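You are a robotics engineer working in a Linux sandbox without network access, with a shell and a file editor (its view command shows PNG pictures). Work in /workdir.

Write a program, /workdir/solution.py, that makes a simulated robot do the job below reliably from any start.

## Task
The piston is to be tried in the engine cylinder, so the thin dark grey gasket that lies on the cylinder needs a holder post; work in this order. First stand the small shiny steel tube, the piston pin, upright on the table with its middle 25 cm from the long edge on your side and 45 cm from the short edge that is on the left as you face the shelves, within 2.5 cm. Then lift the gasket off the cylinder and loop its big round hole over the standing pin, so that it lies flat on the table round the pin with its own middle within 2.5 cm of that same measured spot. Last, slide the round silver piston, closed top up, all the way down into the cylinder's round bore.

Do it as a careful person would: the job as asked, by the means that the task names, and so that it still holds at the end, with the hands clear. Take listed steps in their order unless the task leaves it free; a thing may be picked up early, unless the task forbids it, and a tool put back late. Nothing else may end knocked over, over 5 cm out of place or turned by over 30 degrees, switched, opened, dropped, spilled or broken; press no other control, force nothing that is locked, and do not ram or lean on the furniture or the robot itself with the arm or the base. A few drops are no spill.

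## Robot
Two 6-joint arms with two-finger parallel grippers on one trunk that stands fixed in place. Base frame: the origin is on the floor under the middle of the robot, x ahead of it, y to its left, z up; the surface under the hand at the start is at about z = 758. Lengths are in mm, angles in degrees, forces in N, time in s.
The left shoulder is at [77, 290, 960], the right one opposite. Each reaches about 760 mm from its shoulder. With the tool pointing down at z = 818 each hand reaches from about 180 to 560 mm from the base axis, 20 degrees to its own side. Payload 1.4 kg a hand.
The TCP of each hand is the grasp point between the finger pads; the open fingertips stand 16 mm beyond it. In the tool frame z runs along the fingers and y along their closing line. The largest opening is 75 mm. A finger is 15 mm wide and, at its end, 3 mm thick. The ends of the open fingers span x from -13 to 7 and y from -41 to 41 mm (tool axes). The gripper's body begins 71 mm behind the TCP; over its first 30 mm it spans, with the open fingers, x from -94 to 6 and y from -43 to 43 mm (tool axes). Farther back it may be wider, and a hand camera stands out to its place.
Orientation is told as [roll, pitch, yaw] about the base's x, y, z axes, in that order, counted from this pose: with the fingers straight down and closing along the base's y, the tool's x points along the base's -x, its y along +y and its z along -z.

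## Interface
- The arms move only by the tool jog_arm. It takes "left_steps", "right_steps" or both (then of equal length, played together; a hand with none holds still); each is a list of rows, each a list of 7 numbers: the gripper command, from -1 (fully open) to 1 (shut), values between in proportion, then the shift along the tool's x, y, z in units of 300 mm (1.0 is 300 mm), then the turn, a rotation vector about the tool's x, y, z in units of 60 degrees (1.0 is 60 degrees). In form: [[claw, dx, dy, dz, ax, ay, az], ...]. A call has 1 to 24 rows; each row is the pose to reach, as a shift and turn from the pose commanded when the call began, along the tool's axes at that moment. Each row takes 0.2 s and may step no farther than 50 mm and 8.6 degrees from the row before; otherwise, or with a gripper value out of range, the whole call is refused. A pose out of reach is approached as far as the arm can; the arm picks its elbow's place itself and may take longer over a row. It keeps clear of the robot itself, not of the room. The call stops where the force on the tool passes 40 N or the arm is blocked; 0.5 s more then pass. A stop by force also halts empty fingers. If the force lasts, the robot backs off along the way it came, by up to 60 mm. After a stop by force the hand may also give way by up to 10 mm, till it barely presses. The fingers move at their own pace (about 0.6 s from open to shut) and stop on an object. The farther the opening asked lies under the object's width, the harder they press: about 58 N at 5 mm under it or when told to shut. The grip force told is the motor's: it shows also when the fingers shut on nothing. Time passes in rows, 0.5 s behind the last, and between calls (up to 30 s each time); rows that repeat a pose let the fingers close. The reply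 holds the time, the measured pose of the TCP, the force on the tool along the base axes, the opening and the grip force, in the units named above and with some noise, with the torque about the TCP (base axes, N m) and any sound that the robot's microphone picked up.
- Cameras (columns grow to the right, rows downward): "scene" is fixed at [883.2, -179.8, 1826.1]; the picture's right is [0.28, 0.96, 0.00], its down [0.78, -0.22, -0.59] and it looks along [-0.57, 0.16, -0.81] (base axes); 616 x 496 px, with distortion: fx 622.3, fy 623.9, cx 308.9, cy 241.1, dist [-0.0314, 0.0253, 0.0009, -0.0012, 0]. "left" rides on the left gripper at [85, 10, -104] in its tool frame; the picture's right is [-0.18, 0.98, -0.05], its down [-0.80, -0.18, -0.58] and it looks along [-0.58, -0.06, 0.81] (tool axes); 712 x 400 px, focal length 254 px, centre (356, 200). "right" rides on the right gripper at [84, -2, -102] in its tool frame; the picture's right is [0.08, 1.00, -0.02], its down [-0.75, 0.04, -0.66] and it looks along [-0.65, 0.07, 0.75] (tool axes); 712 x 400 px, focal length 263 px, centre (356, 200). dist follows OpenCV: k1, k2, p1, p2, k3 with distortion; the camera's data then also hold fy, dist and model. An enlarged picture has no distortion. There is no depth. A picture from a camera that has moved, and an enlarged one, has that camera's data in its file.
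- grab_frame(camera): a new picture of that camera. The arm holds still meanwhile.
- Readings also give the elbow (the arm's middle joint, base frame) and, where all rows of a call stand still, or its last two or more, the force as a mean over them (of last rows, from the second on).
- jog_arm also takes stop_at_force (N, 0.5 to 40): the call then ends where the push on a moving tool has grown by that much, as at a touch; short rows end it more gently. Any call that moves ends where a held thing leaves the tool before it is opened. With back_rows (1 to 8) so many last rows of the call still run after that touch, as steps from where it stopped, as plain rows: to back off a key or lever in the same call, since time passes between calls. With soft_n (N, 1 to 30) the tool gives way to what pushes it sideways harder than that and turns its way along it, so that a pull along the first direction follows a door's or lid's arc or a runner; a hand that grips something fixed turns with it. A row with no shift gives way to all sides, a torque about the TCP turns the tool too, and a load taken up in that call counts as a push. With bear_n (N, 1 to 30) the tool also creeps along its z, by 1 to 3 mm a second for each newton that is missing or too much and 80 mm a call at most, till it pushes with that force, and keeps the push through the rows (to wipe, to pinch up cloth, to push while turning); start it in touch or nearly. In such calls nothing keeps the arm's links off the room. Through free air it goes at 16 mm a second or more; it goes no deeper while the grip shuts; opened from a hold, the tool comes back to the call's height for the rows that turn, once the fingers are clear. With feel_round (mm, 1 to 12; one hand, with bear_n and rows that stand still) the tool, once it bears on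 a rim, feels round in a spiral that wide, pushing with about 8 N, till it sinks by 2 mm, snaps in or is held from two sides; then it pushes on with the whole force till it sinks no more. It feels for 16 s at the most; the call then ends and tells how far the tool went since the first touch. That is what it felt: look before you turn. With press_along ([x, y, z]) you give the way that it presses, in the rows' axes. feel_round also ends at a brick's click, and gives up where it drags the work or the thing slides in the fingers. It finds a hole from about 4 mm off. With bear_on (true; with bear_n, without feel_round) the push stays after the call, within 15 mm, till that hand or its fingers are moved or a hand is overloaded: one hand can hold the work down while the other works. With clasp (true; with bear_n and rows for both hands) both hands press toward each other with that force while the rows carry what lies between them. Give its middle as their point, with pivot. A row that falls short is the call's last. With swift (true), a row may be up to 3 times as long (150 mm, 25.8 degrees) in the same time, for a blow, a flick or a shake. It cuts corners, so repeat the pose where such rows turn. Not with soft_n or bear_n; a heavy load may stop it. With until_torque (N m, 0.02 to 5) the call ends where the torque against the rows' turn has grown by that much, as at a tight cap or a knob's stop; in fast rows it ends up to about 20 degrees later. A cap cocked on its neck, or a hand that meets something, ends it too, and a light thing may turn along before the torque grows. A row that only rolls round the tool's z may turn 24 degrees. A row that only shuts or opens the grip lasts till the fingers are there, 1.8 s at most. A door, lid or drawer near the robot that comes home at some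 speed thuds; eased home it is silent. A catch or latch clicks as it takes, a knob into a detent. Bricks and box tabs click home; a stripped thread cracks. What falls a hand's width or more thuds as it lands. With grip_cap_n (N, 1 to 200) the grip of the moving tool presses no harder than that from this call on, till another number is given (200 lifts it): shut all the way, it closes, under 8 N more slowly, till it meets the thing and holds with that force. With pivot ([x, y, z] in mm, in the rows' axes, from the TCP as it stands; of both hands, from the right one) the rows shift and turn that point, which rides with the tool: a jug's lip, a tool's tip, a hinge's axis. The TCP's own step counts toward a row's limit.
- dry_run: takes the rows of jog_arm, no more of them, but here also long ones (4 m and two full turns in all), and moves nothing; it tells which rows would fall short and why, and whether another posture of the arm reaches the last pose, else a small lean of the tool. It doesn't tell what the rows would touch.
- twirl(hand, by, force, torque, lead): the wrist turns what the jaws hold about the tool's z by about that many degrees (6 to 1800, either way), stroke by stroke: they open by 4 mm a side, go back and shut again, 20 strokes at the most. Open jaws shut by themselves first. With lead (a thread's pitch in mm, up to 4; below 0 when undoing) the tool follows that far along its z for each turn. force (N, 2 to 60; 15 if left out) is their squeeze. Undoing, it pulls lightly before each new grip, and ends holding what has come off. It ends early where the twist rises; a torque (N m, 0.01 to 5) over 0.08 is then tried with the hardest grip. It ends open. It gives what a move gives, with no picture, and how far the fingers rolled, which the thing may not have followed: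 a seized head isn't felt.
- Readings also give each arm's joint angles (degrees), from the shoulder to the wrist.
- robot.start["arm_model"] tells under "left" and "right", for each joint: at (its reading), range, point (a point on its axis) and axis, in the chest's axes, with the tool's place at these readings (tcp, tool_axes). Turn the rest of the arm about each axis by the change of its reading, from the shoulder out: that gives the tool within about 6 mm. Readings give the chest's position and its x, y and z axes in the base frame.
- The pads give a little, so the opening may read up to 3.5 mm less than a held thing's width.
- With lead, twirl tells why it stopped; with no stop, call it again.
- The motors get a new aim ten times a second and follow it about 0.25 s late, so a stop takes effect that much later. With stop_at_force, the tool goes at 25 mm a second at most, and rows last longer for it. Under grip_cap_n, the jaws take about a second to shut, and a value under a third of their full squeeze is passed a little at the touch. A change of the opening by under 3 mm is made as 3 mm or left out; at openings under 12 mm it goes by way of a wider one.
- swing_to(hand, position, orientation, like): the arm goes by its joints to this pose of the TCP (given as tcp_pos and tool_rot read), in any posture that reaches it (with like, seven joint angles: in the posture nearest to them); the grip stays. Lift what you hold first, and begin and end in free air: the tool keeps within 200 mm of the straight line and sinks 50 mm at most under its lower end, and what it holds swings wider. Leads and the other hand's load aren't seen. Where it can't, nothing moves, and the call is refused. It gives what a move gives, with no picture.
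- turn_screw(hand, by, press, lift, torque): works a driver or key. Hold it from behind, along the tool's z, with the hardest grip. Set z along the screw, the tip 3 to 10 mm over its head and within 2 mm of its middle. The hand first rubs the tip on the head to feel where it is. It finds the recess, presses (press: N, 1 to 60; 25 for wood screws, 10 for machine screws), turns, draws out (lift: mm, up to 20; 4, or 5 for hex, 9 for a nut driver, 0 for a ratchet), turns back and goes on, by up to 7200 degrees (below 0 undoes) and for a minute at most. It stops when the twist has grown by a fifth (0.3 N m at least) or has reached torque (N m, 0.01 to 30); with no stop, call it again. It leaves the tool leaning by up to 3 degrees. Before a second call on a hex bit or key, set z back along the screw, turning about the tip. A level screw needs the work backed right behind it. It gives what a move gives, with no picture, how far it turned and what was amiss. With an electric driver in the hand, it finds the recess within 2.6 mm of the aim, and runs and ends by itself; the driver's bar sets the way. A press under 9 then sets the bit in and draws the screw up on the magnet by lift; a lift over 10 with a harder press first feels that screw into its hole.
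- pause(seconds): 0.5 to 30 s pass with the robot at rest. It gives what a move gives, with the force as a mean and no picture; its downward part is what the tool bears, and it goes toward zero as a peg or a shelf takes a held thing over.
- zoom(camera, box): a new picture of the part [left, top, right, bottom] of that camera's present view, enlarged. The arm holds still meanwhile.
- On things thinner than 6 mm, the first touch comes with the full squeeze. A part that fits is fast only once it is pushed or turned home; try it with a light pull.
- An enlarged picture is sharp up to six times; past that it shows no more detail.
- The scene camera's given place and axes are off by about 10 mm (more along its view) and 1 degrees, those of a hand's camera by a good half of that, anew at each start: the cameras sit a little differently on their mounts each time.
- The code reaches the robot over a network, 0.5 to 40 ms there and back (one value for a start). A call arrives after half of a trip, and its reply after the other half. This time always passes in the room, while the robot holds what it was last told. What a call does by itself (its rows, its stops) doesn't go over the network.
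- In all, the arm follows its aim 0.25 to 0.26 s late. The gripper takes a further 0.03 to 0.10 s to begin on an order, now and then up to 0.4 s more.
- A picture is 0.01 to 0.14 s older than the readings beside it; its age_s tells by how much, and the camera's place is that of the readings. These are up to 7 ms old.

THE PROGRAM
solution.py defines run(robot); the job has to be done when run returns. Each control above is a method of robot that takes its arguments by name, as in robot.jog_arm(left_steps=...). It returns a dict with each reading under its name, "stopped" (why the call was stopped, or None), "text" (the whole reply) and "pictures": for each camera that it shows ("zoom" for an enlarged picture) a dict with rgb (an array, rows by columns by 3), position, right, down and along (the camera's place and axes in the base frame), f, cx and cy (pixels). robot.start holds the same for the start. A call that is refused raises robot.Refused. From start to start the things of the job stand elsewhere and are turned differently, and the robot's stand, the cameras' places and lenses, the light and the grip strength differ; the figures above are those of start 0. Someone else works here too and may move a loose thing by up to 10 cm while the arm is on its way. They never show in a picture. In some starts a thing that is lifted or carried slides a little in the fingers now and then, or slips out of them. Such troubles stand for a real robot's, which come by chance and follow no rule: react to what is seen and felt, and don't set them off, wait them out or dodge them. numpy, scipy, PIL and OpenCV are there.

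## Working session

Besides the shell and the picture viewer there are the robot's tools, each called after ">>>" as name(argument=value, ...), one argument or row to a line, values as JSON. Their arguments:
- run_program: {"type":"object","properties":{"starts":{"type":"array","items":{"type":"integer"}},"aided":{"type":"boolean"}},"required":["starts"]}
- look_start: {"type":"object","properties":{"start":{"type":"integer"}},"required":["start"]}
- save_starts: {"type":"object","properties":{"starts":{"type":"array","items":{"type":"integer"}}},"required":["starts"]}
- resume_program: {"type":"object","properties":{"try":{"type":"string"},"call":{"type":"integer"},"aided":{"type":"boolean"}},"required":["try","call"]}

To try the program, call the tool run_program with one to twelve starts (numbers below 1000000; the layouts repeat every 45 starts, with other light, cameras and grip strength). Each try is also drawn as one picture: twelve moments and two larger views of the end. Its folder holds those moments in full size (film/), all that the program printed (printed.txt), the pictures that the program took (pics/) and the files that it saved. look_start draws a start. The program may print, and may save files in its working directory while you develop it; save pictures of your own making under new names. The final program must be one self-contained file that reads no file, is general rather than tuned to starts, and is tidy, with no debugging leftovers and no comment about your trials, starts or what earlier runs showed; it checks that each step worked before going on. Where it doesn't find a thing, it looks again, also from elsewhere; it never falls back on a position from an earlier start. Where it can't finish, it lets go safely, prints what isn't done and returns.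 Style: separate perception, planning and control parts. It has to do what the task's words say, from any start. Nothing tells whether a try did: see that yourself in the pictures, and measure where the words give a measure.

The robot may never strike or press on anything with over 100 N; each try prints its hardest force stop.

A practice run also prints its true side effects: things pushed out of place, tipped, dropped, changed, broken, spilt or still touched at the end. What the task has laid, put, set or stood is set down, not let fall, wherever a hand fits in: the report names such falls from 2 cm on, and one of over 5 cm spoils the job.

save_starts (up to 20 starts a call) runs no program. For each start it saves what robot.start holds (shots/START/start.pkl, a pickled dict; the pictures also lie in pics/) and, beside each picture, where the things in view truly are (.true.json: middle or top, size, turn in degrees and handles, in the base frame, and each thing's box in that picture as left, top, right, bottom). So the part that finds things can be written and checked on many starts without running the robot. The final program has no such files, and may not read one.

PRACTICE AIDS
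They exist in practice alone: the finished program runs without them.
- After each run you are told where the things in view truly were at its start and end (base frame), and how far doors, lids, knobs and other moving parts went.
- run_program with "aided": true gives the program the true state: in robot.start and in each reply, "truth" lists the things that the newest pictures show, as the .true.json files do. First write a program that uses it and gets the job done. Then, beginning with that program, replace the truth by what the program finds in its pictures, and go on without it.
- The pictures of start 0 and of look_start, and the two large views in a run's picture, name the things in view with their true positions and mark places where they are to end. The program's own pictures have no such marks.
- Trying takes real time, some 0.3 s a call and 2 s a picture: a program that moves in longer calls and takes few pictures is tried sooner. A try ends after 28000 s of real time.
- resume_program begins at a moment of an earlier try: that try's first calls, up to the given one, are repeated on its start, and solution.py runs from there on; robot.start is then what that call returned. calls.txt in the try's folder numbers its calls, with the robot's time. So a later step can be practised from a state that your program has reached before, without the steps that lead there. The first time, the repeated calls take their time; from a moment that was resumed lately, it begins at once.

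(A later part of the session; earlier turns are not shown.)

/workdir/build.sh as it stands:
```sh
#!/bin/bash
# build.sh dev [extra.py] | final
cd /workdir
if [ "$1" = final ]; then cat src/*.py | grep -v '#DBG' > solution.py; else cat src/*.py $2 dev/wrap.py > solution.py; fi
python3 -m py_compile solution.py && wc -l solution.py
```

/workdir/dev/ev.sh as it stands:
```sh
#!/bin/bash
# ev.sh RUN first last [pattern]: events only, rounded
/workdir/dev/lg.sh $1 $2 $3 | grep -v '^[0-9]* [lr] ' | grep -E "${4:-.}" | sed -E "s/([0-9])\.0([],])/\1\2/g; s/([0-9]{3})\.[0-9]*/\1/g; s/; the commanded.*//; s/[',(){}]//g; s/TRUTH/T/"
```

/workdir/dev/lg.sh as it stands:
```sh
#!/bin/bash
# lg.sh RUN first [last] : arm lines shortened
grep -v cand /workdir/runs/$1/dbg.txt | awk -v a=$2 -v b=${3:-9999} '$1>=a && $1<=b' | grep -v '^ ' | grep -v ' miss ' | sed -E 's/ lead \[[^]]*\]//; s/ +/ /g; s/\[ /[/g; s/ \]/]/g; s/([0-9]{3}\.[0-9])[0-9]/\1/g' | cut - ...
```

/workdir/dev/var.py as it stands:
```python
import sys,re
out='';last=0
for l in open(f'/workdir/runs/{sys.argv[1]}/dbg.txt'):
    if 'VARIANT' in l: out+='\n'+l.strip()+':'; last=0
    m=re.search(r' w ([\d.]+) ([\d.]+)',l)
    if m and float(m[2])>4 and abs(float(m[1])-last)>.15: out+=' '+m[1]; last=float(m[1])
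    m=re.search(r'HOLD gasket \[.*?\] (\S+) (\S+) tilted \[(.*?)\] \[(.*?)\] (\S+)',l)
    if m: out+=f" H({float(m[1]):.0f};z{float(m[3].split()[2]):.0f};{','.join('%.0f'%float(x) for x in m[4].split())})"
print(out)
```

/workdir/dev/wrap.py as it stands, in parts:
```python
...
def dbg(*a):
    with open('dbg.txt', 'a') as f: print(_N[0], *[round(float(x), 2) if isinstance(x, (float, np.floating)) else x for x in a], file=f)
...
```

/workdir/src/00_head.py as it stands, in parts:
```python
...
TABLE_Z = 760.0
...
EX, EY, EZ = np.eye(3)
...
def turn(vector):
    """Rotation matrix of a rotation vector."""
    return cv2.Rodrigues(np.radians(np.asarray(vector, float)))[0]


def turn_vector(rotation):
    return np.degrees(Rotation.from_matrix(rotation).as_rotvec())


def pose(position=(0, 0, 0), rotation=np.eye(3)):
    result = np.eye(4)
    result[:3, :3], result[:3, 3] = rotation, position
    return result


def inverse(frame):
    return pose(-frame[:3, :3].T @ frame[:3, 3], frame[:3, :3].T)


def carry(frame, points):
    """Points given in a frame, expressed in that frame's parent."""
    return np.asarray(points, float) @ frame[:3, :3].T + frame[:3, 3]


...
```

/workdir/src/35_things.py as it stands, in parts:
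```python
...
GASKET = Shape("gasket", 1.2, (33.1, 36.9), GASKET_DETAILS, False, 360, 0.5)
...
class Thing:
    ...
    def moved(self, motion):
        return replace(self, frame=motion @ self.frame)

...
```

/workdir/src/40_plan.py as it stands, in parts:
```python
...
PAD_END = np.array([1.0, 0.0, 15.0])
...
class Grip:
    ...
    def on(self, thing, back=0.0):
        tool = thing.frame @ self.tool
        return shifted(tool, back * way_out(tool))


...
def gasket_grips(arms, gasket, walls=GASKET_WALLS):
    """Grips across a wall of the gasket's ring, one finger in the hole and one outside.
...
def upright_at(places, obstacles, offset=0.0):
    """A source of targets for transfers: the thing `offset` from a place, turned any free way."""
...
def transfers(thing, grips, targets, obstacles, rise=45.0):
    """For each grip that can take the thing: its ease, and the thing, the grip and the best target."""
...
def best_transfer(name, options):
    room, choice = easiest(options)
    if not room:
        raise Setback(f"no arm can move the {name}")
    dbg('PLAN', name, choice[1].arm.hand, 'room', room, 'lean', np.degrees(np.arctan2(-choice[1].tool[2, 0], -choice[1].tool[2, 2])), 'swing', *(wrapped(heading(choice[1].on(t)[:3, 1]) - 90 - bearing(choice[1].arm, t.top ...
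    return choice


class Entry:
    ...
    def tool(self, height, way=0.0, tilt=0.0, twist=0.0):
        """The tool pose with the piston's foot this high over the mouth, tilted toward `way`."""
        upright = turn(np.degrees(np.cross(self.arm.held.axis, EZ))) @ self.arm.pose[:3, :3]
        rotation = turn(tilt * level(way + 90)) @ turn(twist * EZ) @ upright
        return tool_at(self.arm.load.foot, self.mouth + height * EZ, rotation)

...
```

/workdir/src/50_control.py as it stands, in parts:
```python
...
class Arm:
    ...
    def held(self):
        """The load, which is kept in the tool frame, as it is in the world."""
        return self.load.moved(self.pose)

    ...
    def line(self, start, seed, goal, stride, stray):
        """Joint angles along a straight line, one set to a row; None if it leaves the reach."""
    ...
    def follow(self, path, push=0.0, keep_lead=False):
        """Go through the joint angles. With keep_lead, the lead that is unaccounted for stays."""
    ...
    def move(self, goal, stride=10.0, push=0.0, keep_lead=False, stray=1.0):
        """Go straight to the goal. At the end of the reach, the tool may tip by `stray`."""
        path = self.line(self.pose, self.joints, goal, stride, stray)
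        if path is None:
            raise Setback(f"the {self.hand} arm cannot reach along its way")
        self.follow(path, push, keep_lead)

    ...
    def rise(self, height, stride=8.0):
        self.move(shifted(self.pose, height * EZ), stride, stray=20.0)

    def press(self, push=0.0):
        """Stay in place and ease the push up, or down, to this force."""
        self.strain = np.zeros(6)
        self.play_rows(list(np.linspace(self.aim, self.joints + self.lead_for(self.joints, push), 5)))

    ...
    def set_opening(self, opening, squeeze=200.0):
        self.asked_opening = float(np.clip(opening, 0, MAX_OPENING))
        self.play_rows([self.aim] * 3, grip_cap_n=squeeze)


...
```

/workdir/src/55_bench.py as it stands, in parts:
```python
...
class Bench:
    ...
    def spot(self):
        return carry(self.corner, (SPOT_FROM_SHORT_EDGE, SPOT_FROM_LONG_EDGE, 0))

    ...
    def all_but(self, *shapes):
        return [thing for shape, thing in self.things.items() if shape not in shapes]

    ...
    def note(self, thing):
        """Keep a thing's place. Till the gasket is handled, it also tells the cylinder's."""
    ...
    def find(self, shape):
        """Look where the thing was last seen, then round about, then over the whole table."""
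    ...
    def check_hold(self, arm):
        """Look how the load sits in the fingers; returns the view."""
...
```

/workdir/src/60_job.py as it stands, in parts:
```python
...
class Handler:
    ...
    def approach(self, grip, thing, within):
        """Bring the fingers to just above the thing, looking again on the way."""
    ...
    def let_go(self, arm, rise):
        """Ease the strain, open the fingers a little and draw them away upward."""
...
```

View /workdir/v/a.png

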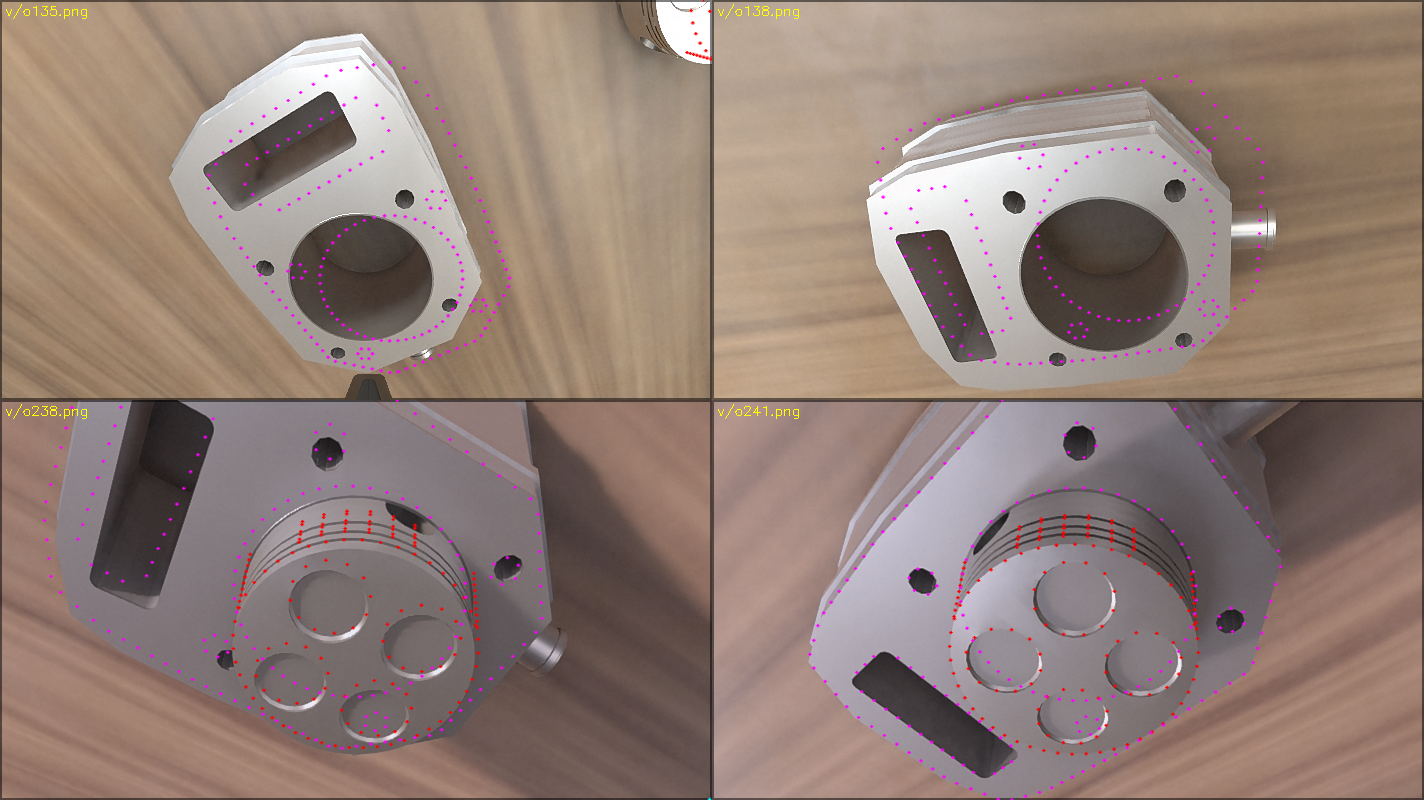

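```bash
cd /workdir && TOUR=1 python3 dev/resume.py 040_start45 112 'job.work(); job.finish()'
```

```text
2480 solution.py
```

>>> resume_program(
  try="040_start45",
  call=112,
  aided=true,
)

```text
start 45: the program ran to its end; ended at 810 s after 288 calls; force stops 0; side effects: none; picture: runs/044_start45/film.png
truly, at the start (base frame, mm): wrist pin middle [491.0, 84.0, 782.0], turned 175.0 degrees; folding table top top [580.0, -342.0, 758.0], turned -92.0 degrees; steel head gasket middle [354.0, -162.0, 825.0], turned -92.0 degrees; piston middle [257.0, -20.0, 776.0], turned -75.0 degrees; cylinder bore top [355.0, -147.0, 758.0], turned -104.0 degrees; engine cylinder middle [354.0, -150.0, 791.0], turned -92.0 degrees; cylinder stud middle [556.0, 451.0, 761.0], turned -89.0 degrees; cylinder stud middle [558.0, 491.0, 761.0], turned -93.0 degrees; cylinder stud middle [563.0, 471.0, 761.0], turned -91.0 degrees; cylinder stud middle [565.0, 511.0, 761.0], turned -95.0 degrees; head nut middle [587.0, 10.0, 762.0], turned 36.0 degrees; head nut middle [630.0, -42.0, 762.0], turned -28.0 degrees; head nut middle [623.0, 18.0, 762.0], turned -30.0 degrees; spark plug middle [663.0, 301.0, 833.0], turned -102.0 degrees
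truly, at the end (base frame, mm): wrist pin middle [391.0, 125.0, 782.0], turned 175.0 degrees; folding table top top [580.0, -342.0, 758.0], turned -92.0 degrees; steel head gasket middle [393.0, 128.0, 758.0], turned 62.0 degrees; piston middle [352.0, -146.0, 776.0], turned -89.0 degrees; cylinder bore top [352.0, -146.0, 758.0], turned -108.0 degrees; short socket middle [522.0, -466.0, 771.0], turned -119.0 degrees; steel rule middle [519.0, -522.0, 759.0], turned 180.0 degrees; can lid middle [615.0, -467.0, 940.0], turned -17.0 degrees; engine cylinder middle [352.0, -150.0, 791.0], turned -96.0 degrees; small torque wrench setting grip middle [456.0, -724.0, 774.0], turned to 0.0 degrees (shut 0.0, open 270.0); cylinder stud middle [556.0, 451.0, 761.0], turned -89.0 degrees; cylinder stud middle [558.0, 491.0, 761.0], turned -93.0 degrees; small ratchet middle [561.0, -565.0, 767.0], turned -163.0 degrees; cylinder stud middle [563.0, 471.0, 761.0], turned -91.0 degrees; parts cleaner can middle [615.0, -467.0, 847.0], turned -17.0 degrees; cylinder stud middle [565.0, 511.0, 761.0], turned -95.0 degrees
truly, parts that move: small torque wrench setting grip turns from 0 (shut) to 270 (open) degrees: 0 at the start, 0 to 0 on the way, 0 at the end
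Setback: the left arm stopped (stopped in row 5 (left hand): the held thing left the tool; the commanded pose is now the measured one).
Setback: the left arm stopped (stopped in row 5 (left hand): the held thing left the tool; the commanded pose is now the measured one).
Setback: the left arm stopped (stopped in row 4 (left hand): the held thing left the tool; the commanded pose is now the measured one).
Setback: the piston is not where it was.
The job is done.
```

```bash
cd /workdir && dev/ev.sh 044_start45 0 420 'SETBACK|PLAN|UNDONE|SLID|real|TRUTH|MEASURE|GLANCE|HOLD|REGRIP' | head -90
```

```text
4 T st pin: [391 125 782] 175 0 gasket: [379 21 758] -33 0 piston: [257 -20 776] -75 0 linder: [354 -150 
52 MEASURE pin [391 123 807] [-0.03 0.99 -0.91] -1.14 1.08 0.98 0.89 tilted 0.35 0.98
58 MEASURE gasket [374 100 761] [-11.43 -10.63 0.08] 43.1 1.0 0.05 0.07 tilted 2.16 0.05
64 MEASURE gasket [364 27.46 761] [0.05 -0.22 0.4] -32.9 1.0 0.96 0.85 tilted 0.47 0.95
64 UNDONE [loop the gasket over the pin]
64 PLAN gasket left room 1.0 lean -0.0 swing -81.08 1.68
67 GLANCE gasket [365 26.94 762] [0.87 -0.52 0.44] -32.94 0.92
74 SETBACK the left arm stopped stopped in row 5 left hand: the held thing left the tool
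80 T gasket: [379 40 758] -5 0
84 MEASURE pin [391 123 807] [0.1 -0.33 -0.61] -1.15 1.08 0.96 0.91 tilted 0.43 0.96
90 MEASURE gasket [362 39.65 761] [-0.63 10.26 0.47] -33.37 1.0 0.5 0.83 tilted 2.44 0.48
96 MEASURE gasket [362 40. 761] [-0.12 0.24 0.51] -5.03 1.0 0.91 0.87 tilted 0.66 0.89
96 UNDONE [loop the gasket over the pin]
96 PLAN gasket left room 1.0 lean -0.0 swing -54.31 1.68
99 GLANCE gasket [362 39.52 762] [-0.14 -0.48 0.38] -5.27 0.93
108 SETBACK the left arm stopped stopped in row 5 left hand: the held thing left the tool
113 T gasket: [381 38 758] -4 0
117 MEASURE pin [391 124 807] [-0.06 0.59 -0.68] -1.16 1.08 0.98 0.9 tilted 0.39 0.97
123 MEASURE gasket [363 37.95 761] [-0.95 -1. 0.19] -4.37 1.0 0.91 0.86 tilted 0.63 0.9
123 UNDONE [loop the gasket over the pin]
123 PLAN gasket left room 1.0 lean -0.0 swing -53.57 1.68
126 GLANCE gasket [363 37.14 761] [-0.31 -0.81 0.12] -4.73 0.94
135 SETBACK the left arm stopped stopped in row 4 left hand: the held thing left the tool
140 T gasket: [379 40 758] -5 0
144 MEASURE pin [390 123 807] [-0.55 -0.52 -0.71] -1.16 1.08 0.98 0.89 tilted 0.3 0.98
150 MEASURE gasket [362 39.87 761] [-0.79 4.47 0.18] -5.02 1.0 0.92 0.84 tilted 0.71 0.89
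150 UNDONE [loop the gasket over the pin]
150 PLAN gasket left room 1.0 lean -0.0 swing -54.3 1.68
153 GLANCE gasket [363 39.43 761] [0.69 -0.44 -0.11] -5.23 0.93
159 T gasket: [380 41 774] -1 2
159 HOLD gasket [0.66 0.11 -2.69] 4.5 0.64 tilted [0.65 0.17 -2.23] [2.34 0.43] 0.91
161 T gasket: [394 127 828] 62 0
161 HOLD gasket [-0.03 0.37 -1.2] 0.03 0.89 tilted [-0.25 0.39 -0.69] [0.26 0.28] 0.91
172 T gasket: [393 128 758] 62 0
176 MEASURE pin [390 123 807] [-0.2 0.34 -0.82] -1.17 1.08 0.98 0.9 tilted 0.17 0.98
182 MEASURE gasket [384 112 761] [-1.31 -0.33 0.37] 61.87 1.0 0.91 0.84 tilted 0.73 0.92
190 MEASURE piston [255 -21.04 797] [0.25 0.87 -0.29] 14.65 1.0 0.98 0.96 tilted 0.31 0.97
190 UNDONE [slide the piston into the bore]
196 MEASURE cylinder [352 -148 826] [1.25 0.42 -0.87] -92.65 1.0 0.85 0.97 tilted 0.7 0.83
196 PLAN piston right room 1.0 lean -0.0 swing 20.0 0.0
199 T piston: [348 -12 776] -77 0
199 GLANCE piston [267 -11.63 797] [11.29 9.41 0.47] 15.74 0.01
199 SETBACK the piston is not where it was
210 MEASURE pin [390 123 808] [-0.05 -0.42 -0.22] -1.18 1.08 0.96 0.86 tilted 0.31 0.95
216 MEASURE gasket [384 112 761] [0.07 -0.27 0.56] 61.84 1.0 0.91 0.87 tilted 0.47 0.91
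224 MEASURE piston [263 -11.42 797] [7.88 9.62 -0.51] 14.13 1.0 0.02 0.03 tilted 1.34 0.02
230 MEASURE piston [346 -13.69 796] [-0.09 -0.09 -0.82] 12.79 1.0 0.96 0.96 tilted 0.21 0.95
230 UNDONE [slide the piston into the bore]
236 MEASURE cylinder [352 -148 826] [-0.28 -0.18 -1.01] -92.74 1.0 0.86 0.97 tilted 0.67 0.86
236 PLAN piston left room 1.0 lean 25.0 swing 0.0 0.0
241 GLANCE piston [346 -14.12 795] [-0.11 -0.43 -1.14] 12.35 0.89
252 T piston: [348 -11 794] -77 0
252 HOLD piston [0.22 -0.51 -0.39] 0.11 0.89 tilted [0.17 -0.45 -0.37] [0.05 -0.03] 0.88
256 T piston: [356 -145 854] -86 0
256 HOLD piston [0.1 0.08 -0.11] 0.09 0.87 tilted [0.18 -0.05 -0.16] [-0.07 0.07] 0.88
257 GLANCE cylinder [350 -149 825] [-1.7 -1.48 -0.87] -92.88 0.8
263 T piston: [353 -146 839] -87 1 linder: [352 -150 791] -95 0
263 HOLD piston [0.22 -1.09 -1.42] 2.41 0.72 tilted [-0.52 0.26 0.22] [-0.83 1.44] 0.87
270 T piston: [352 -146 776] -89 0 linder: [352 -150 791] -96 0
274 MEASURE pin [390 123 808] [-0.13 -0.21 -0.17] -1.19 1.08 0.95 0.83 tilted 0.24 0.94
280 MEASURE gasket [385 112 761] [0.09 -0.17 0.44] 61.85 1.0 0.91 0.85 tilted 0.46 0.92
287 MEASURE cylinder [350 -148 826] [-0.2 1.67 -0.77] -95.88 1.0 0.92 0.85 tilted 0.44 0.93
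287 UNDONE []
288 real 785 cpu 109
```

```bash
cd /workdir && for r in "68 73" "100 107" "127 134" "154 172"; do dev/lg.sh 044_start45 $r | cut -c1-75 | grep -v 'TRUTH\|HOLD'; echo; done; dev/lg.sh 036_start0 132 146 | cut -c1-90
```

```text
68 l 391.5 [327.1 51.62 764.0] F [0. 0.3 0.7] w 33.1 0.0 
69 l 392.9 [330.4 48.89 767.6] F [-0.1 -0.4 -1.] w 33.1 0.1 
70 l 394.4 [328.6 50.3 761.2] F [-1.7 2.5 5.5] w 32.8 0.1 
71 l 395.9 [327.0 49.19 761.1] F [1.6 -1.8 7.6] w 32.8 0.0 
72 l 398.3 [326.8 49.65 761.0] F [-0.4 -0.5 5.5] w 17.3 16.9 
73 l 400.2 [363.0 29.36 776.5] F [-0.2 0.1 -0.2] w 0.0 0.0 stopped in row 5

100 l 450.5 [321.2 44.3 769.2] F [-0.2 0.2 1.3] w 33.1 0.1 
101 l 451.4 [320.6 44.1 769.2] F [-0.2 1.1 0.5] w 33.1 0.1 
102 l 452.4 [321.6 42.87 769.] F [1.7 -1.9 -0.2] w 33.1 0.1 
103 l 453.3 [320.6 42.92 768.5] F [0.8 -1.6 -0.4] w 33.1 0.1 
104 l 455.0 [319.9 43.36 761.5] F [-2.3 2.6 2.4] w 33.1 0.0 
105 l 456.6 [319.4 43.14 761.2] F [0. -0.2 6.3] w 33.1 0.0 
106 l 458.7 [322.6 41.62 761.1] F [1.4 -0.8 4.5] w 17.3 17.4 
107 l 460.8 [364.7 38.96 782.2] F [-0.8 0.3 -0.2] w 0.0 4.9 stopped in row 

127 l 495.4 [322.3 41.88 768.2] F [0.5 -0.3 0.8] w 33.1 0.1 
128 l 496.3 [322.8 40.1 767.9] F [-1.1 1.1 -0.7] w 33.1 0.0 
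129 l 497.2 [321.7 41.43 767.7] F [0.6 0.7 0.2] w 33.1 0.0 
130 l 498.1 [322.3 40.69 767.1] F [1.4 -2.2 -0.8] w 33.1 0.1 
131 l 499.7 [323.2 41.33 761.] F [1.7 -1.4 3.3] w 33.1 0.0 
132 l 501.2 [322.7 41.02 760.7] F [-0.9 1.4 4.4] w 32.8 0.2 
133 l 503.5 [320.7 41.48 760.6] F [0.1 0.2 4.9] w 17.3 16.9 
134 l 505.6 [363.2 35.39 778.0] F [-0.7 -0.8 0.8] w 0.0 2.7 stopped in row 

154 l 541.0 [322. 43.14 766.7] F [-0.2 -0.3 1.6] w 33.1 0.0 
155 l 542.6 [322.1 43.19 760.6] F [1.5 -2. 2.6] w 33.1 0.0 
156 l 544.1 [321.6 42.98 760.3] F [1.2 -2.1 4.2] w 33.1 0.1 
157 l 546.4 [321.9 42.62 760.2] F [-1.4 1.6 4.4] w 17.3 16.3 
158 l 548.4 [362.8 40.12 778.3] F [0.6 -0.3 -2.5] w 17.3 16.3 
160 l 553.2 [385.7 112.4 830.0] F [0.2 -1.1 1.6] w 17.3 16.8 
162 l 556.8 [386.4 113.2 768.8] F [-0.1 -0.4 1.1] w 17.3 16.5 
163 l 558.0 [385.9 113.7 765.9] F [-1. 0.6 0.4] w 17.3 16.5 
164 l 559.1 [386.1 113.2 763.1] F [-0.1 0.5 1.4] w 17.3 16.7 
165 l 560.2 [385.4 113.8 760.1] F [0.3 -1. 2.1] w 17.3 16.7 
166 l 561.4 [385.7 113.5 759.7] F [-5.6 5.4 1.] w 17.3 15.5 
167 l 562.5 [386.3 113.1 759.5] F [-1.9 1.1 2.] w 17.3 16.7 
168 l 564.0 [364.5 76.54 761.8] F [2.5 -2.3 -0.5] w 17.3 16.2 
169 l 565.4 [365.3 78.13 762.1] F [0.9 -0.7 0.5] w 29.2 0.1 
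170 l 568.1 [364.2 78.85 827.0] F [0.7 0.7 -1.5] w 29.2 0.1 
171 l 571.1 [408.6 125.6 889.5] F [-0.3 0. -1.6] w 29.2 0.0 

132 MEASURE gasket [475.4 62.01 761.9] [0.61 -0.92 0.72] -46.85 1.0 0.95 0.7 tilted 0.03 0
132 UNDONE ['loop the gasket over the pin']
132 PLAN gasket left room 1.0 lean -0.0 swing -107.0 1.65
133 l 258.3 [488.9 48.36 849.4] F [-5.1 4.4 -1.7] w 33.0 0.0 
134 l 262.5 [446.0 93.04 779.4] F [4.4 -2.5 -1.1] w 33.0 0.1 
135 GLANCE gasket [474.9 62.86 762.0] [-0.42 0.84 0.18] -47.03 0.93
136 l 264.0 [446.3 93.16 768.7] F [-0.5 0.5 0.6] w 33.0 0.0 
137 l 265.8 [446.4 93.48 761.0] F [0.3 -0.9 4.2] w 33.0 0.1 
138 l 267.3 [445.2 93.26 760.8] F [0.1 -0.2 4.5] w 33.0 0.1 
139 l 269.2 [445.9 92.74 760.7] F [0.4 -0.5 5.4] w 17.0 21.0 
140 l 271.1 [474.2 64.03 777.4] F [-0.1 0.7 -3.2] w 17.0 21.7 
141 TRUTH {'gasket': ([482.0, 60.0, 773.0], -46.0, 180)}
141 HOLD gasket [0.15 -1.56 -1.42] 0.03 0.91 tilted [0.18 -1.64 -1.43] [0.41 0.07] 0.91
142 l 277.1 [389.1 106.8 826.1] F [2.7 -2.2 1.1] w 17.0 21.6 
143 l 278.0 [389.2 107.2 825.8] F [1.5 -1. 1.1] w 17.0 21.8 
144 TRUTH {'gasket': ([393.0, 128.0, 823.0], 62.0, 180)}
144 HOLD gasket [0.17 -0.43 0.21] -0.07 0.85 tilted [0.28 -0.21 -0.01] [-0.33 0.48] 0.86
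145 l 281.3 [389.7 107.0 767.9] F [-0.1 -0.1 0.8] w 17.0 21.0 
146 l 282.4 [391.2 106.9 765.2] F [0. -0.7 2.] w 17.0 21.7 
```

```bash
cd /workdir && cat > /tmp/code.txt <<'E'
home = bench.things[GASKET]
    place = np.r_[bench.spot[:2], TABLE_Z]
    _, g0, target = best_transfer('g', transfers(home, gasket_grips(bench.arms, home, [180]), upright_at([place], bench.all_but(GASKET), -11), bench.all_but(GASKET), 70))
    arm = g0.arm
    for F, P, roll, pitch in VARIANTS:
        dbg('VARIANT', F, P, roll, pitch)
        grip = replace(g0, tool=g0.tool @ pose(PAD_END, turn((roll, pitch, 0))) @ pose(-PAD_END), squeeze=F)
        try:
            try: thing = handler.approach(grip, bench.things[GASKET], 1.2)
            except Setback: thing = handler.approach(grip, bench.find(GASKET), 1.2)
            arm.move(grip.on(thing, -3), 3.0); arm.press(-P * EZ); arm.set_opening(0, F)
            dbg('ATT', turn_vector(g0.on(thing)[:3, :3].T @ arm.pose[:3, :3]), carry(inverse(g0.on(thing)) @ arm.pose, PAD_END) - PAD_END)
            arm.load = thing.moved(inverse(arm.pose)); arm.rise(12, 3.0); bench.check_hold(arm)
            p = arm.pose; c = arm.held.top
            path = [arm.joints]
            for a, h in ((20, 5), (-10, 0), (20, 5), (0, 0)):
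                path += arm.line(arm.true.tool(path[-1]), path[-1], pose(c + h * EZ, turn(a * EZ)) @ pose(-c) @ p, 22, 5)
            arm.follow(path); bench.check_hold(arm)
            arm.move(g0.on(home, 12), 6); arm.move(g0.on(home, 1), 5); handler.let_go(arm, 25); bench.note(home)
        except Setback as e:
            dbg('SETBACK', e); arm.load = None; handler.let_go(arm, 25)
E
sed -i "s/^    if 'VARIANT' in l: /    if ' ATT ' in l: out+=' '+re.sub(r'(\\\\.\\\\d)\\\\d',r'\\\\1',' '.join(l.split()[2:]))\n    if 'VARIANT' in l: /; s/float(m\[2\])>4 and/(float(m[2])>2 or 'left the' in l) and/" dev/var.py
python3 dev/resume.py 044_start45 96 "$(sed 's/VARIANTS/[(F,P,r,0) for F in (4,8,14,30) for P in (4,14) for r in (-1.5,0,1.5)]/' /tmp/code.txt)" 040_start45
```

```text
2500 solution.py
```

>>> resume_program(
  try="044_start45",
  call=96,
  aided=true,
)

```text
start 45: the program crashed; ended at 264 s after 47 calls; force stops 0; side effects: head gasket was dragged, not carried; the hand isn't clear of head gasket; picture: runs/045_start45/film.png
truly, at the start (base frame, mm): wrist pin middle [491.0, 84.0, 782.0], turned 175.0 degrees; folding table top top [580.0, -342.0, 758.0], turned -92.0 degrees; steel head gasket middle [354.0, -162.0, 825.0], turned -92.0 degrees; piston middle [257.0, -20.0, 776.0], turned -75.0 degrees; cylinder bore top [355.0, -147.0, 758.0], turned -104.0 degrees; engine cylinder middle [354.0, -150.0, 791.0], turned -92.0 degrees; cylinder stud middle [556.0, 451.0, 761.0], turned -89.0 degrees; cylinder stud middle [558.0, 491.0, 761.0], turned -93.0 degrees; cylinder stud middle [563.0, 471.0, 761.0], turned -91.0 degrees; cylinder stud middle [565.0, 511.0, 761.0], turned -95.0 degrees; head nut middle [587.0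, 10.0, 762.0], turned 36.0 degrees; head nut middle [630.0, -42.0, 762.0], turned -28.0 degrees; head nut middle [623.0, 18.0, 762.0], turned -30.0 degrees; spark plug middle [663.0, 301.0, 833.0], turned -102.0 degrees
truly, at the end (base frame, mm): wrist pin middle [391.0, 125.0, 782.0], turned 175.0 degrees; folding table top top [580.0, -342.0, 758.0], turned -92.0 degrees; steel head gasket middle [356.0, -127.0, 825.0], turned -91.0 degrees; piston middle [257.0, -20.0, 776.0], turned -75.0 degrees; engine cylinder middle [354.0, -150.0, 791.0], turned -92.0 degrees; cylinder stud middle [565.0, 511.0, 761.0], turned -95.0 degrees; cylinder stud middle [558.0, 491.0, 761.0], turned -93.0 degrees; cylinder stud middle [563.0, 471.0, 761.0], turned -91.0 degrees; cylinder stud middle [556.0, 451.0, 761.0], turned -89.0 degrees; head nut middle [587.0, 10.0, 762.0], turned 36.0 degrees; head nut middle [623.0, 18.0, 762.0], turned -30.0 degrees; spark plug middle [663.0, 301.0, 833.0], turned -102.0 degrees; head nut middle [677.0, 16.0, 762.0], turned -128.0 degrees; cylinder head middle [659.0, 285.0, 791.0], turned -102.0 degrees; lube dish middle [797.0, 389.0, 779.0], turned -132.0 degrees
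truly, parts that move: small torque wrench setting grip turns from 0 (shut) to 270 (open) degrees: 0 at the start, 0 to 0 on the way, 0 at the end
Traceback (most recent call last):
  File "solution.py", line 2444, in run
    try: thing = handler.approach(grip, bench.things[GASKET], 1.2)
                 ~~~~~~~~~~~~~~~~^^^^^^^^^^^^^^^^^^^^^^^^^^^^^^^^^
  File "solution.py", line 2081, in approach
    thing = bench.glance(arm, thing)
  File "solution.py", line 2044, in glance
    raise Setback(f"the {thing.shape.name} is not where it was")
<run_path>.Setback: the gasket is not where it was

During handling of the above exception, another exception occurred:

Traceback (most recent call last):
  File "solution.py", line 2498, in run
    try: _run(rec)
         ~~~~^^^^^
  File "solution.py", line 2445, in run
    except Setback: thing = handler.approach(grip, bench.find(GASKET), 1.2)
                            ~~~~~~~~~~~~~~~~^^^^^^^^^^^^^^^^^^^^^^^^^^^^^^^
  File "solution.py", line 2076, in approach
    bench, arm, outward = self.bench, grip.arm, way_out(grip.on(thing))
                                                        ~~~~~~~^^^^^^^
  File "solution.py", line 1433, in on
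    tool = thing.frame @ self.tool
           ^^^^^^^^^^^
AttributeError: 'NoneType' object has no attribute 'frame'
```

```bash
cd /workdir && head -3 runs/044_start45/calls.txt | cut -c1-150; head -2 runs/045_start45/dbg.txt | cut -c1-200; python3 dev/var.py 045_start45
```

```text
1 5.0 s jog_arm
2 8.3 s jog_arm
3 8.3 s grab_frame
0 PLAN g left room 1.0 lean -0.0 swing -54.31 1.67
0 VARIANT 4 4 -1.5 0

0 VARIANT 4 4 -1.5 0:
```

```bash
cd /workdir; ls; wc -l src/*.py; cat build.sh; cat /tmp/code.txt; cat dev/resume.py; cat dev/var.py
```

```text
__pycache__
build.sh
dev
mont.py
pics
pnp0.py
runs
shots
solution.py
src
src_old1
src_old2
src_old3
src_old4
src_old5
src_old6
src_old7
start0
summ.py
v
   170 src/00_head.py
   273 src/10_view.py
   277 src/20_survey.py
    52 src/30_table.py
   503 src/35_things.py
   349 src/40_plan.py
   237 src/50_control.py
   200 src/55_bench.py
   357 src/60_job.py
  2418 total
#!/bin/bash
# build.sh dev [extra.py] | final
cd /workdir
if [ "$1" = final ]; then cat src/*.py | grep -v '#DBG' > solution.py; else cat src/*.py $2 dev/wrap.py > solution.py; fi
python3 -m py_compile solution.py && wc -l solution.py
home = bench.things[GASKET]
    place = np.r_[bench.spot[:2], TABLE_Z]
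    _, g0, target = best_transfer('g', transfers(home, gasket_grips(bench.arms, home, [180]), upright_at([place], bench.all_but(GASKET), -11), bench.all_but(GASKET), 70))
    arm = g0.arm
    for F, P, roll, pitch in VARIANTS:
        dbg('VARIANT', F, P, roll, pitch)
        grip = replace(g0, tool=g0.tool @ pose(PAD_END, turn((roll, pitch, 0))) @ pose(-PAD_END), squeeze=F)
        try:
            try: thing = handler.approach(grip, bench.things[GASKET], 1.2)
            except Setback: thing = handler.approach(grip, bench.find(GASKET), 1.2)
            arm.move(grip.on(thing, -3), 3.0); arm.press(-P * EZ); arm.set_opening(0, F)
            dbg('ATT', turn_vector(g0.on(thing)[:3, :3].T @ arm.pose[:3, :3]), carry(inverse(g0.on(thing)) @ arm.pose, PAD_END) - PAD_END)
            arm.load = thing.moved(inverse(arm.pose)); arm.rise(12, 3.0); bench.check_hold(arm)
            p = arm.pose; c = arm.held.top
            path = [arm.joints]
            for a, h in ((20, 5), (-10, 0), (20, 5), (0, 0)):
                path += arm.line(arm.true.tool(path[-1]), path[-1], pose(c + h * EZ, turn(a * EZ)) @ pose(-c) @ p, 22, 5)
            arm.follow(path); bench.check_hold(arm)
            arm.move(g0.on(home, 12), 6); arm.move(g0.on(home, 1), 5); handler.let_go(arm, 25); bench.note(home)
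        except Setback as e:
            dbg('SETBACK', e); arm.load = None; handler.let_go(arm, 25)
"""resume.py RUN CALL 'code using job, bench, arm' : builds a solution.py that goes on from there."""
import sys,pickle,base64,os,zlib
run,call,code=sys.argv[1],int(sys.argv[2]),sys.argv[3]
first=sys.argv[4] if len(sys.argv)>4 else run
st=pickle.load(open(f'/workdir/runs/{first}/log.pkl','rb'))[0][2]; st.pop('truth',None)
S=pickle.loads(pickle.load(open(f'/workdir/runs/{run}/states.pkl','rb'))[call])
blob=base64.b64encode(zlib.compress(pickle.dumps((st,S))))
open('/workdir/dev/_res.py','w').write(f'''

def run(robot):
    import pickle, base64, zlib
    global find_fingers
    st, S = pickle.loads(zlib.decompress(base64.b64decode({blob!r})))
    for p in st['pictures'].values(): p['rgb'] = np.zeros((400, 712, 3), np.uint8)
    robot.start = st; find_fingers = lambda *a: None
    job = Job(robot); bench = job.bench; bench.corner = S.get('corner'); SH = dict(pin=PIN, piston=PISTON, gasket=GASKET, cylinder=CYLINDER)
    bench.handled = {{SH[k] for k in S['handled']}}; bench.measured = {{SH[k] for k in S['sizes']}}; handler = job.handler
    un = lambda t: t and Thing(dict(pin=PIN, piston=PISTON, gasket=GASKET, cylinder=CYLINDER)[t[0]], *t[1:])
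    bench.things = {{t.shape: t for t in map(un, S['things'])}}
    for a, d in zip(bench.arms, S['arms']):
        a.true.errors, a.true.tool_in_camera, a.load = d['errors'], d['tic'], un(d['load']); a.__dict__.update(d['d'])
    if {bool(os.environ.get("TOUR"))}: bench.tour()
    else: bench.cameras.survey.add = bench.cameras.survey.polish = lambda *a, **k: None
    arm = min(bench.arms, key=lambda a: a.position[2])
    {code}
''')
os.system('/workdir/build.sh dev dev/_res.py')
import sys,re
out='';last=0
for l in open(f'/workdir/runs/{sys.argv[1]}/dbg.txt'):
    if ' ATT ' in l: out+=' '+re.sub(r'(\.\d)\d',r'\1',' '.join(l.split()[2:]))
    if 'VARIANT' in l: out+='\n'+l.strip()+':'; last=0
    m=re.search(r' w ([\d.]+) ([\d.]+)',l)
    if m and (float(m[2])>2 or 'left the' in l) and abs(float(m[1])-last)>.15: out+=' '+m[1]; last=float(m[1])
    m=re.search(r'HOLD gasket \[.*?\] (\S+) (\S+) tilted \[(.*?)\] \[(.*?)\] (\S+)',l)
    if m: out+=f" H({float(m[1]):.0f};z{float(m[3].split()[2]):.0f};{','.join('%.0f'%float(x) for x in m[4].split())})"
print(out)
```

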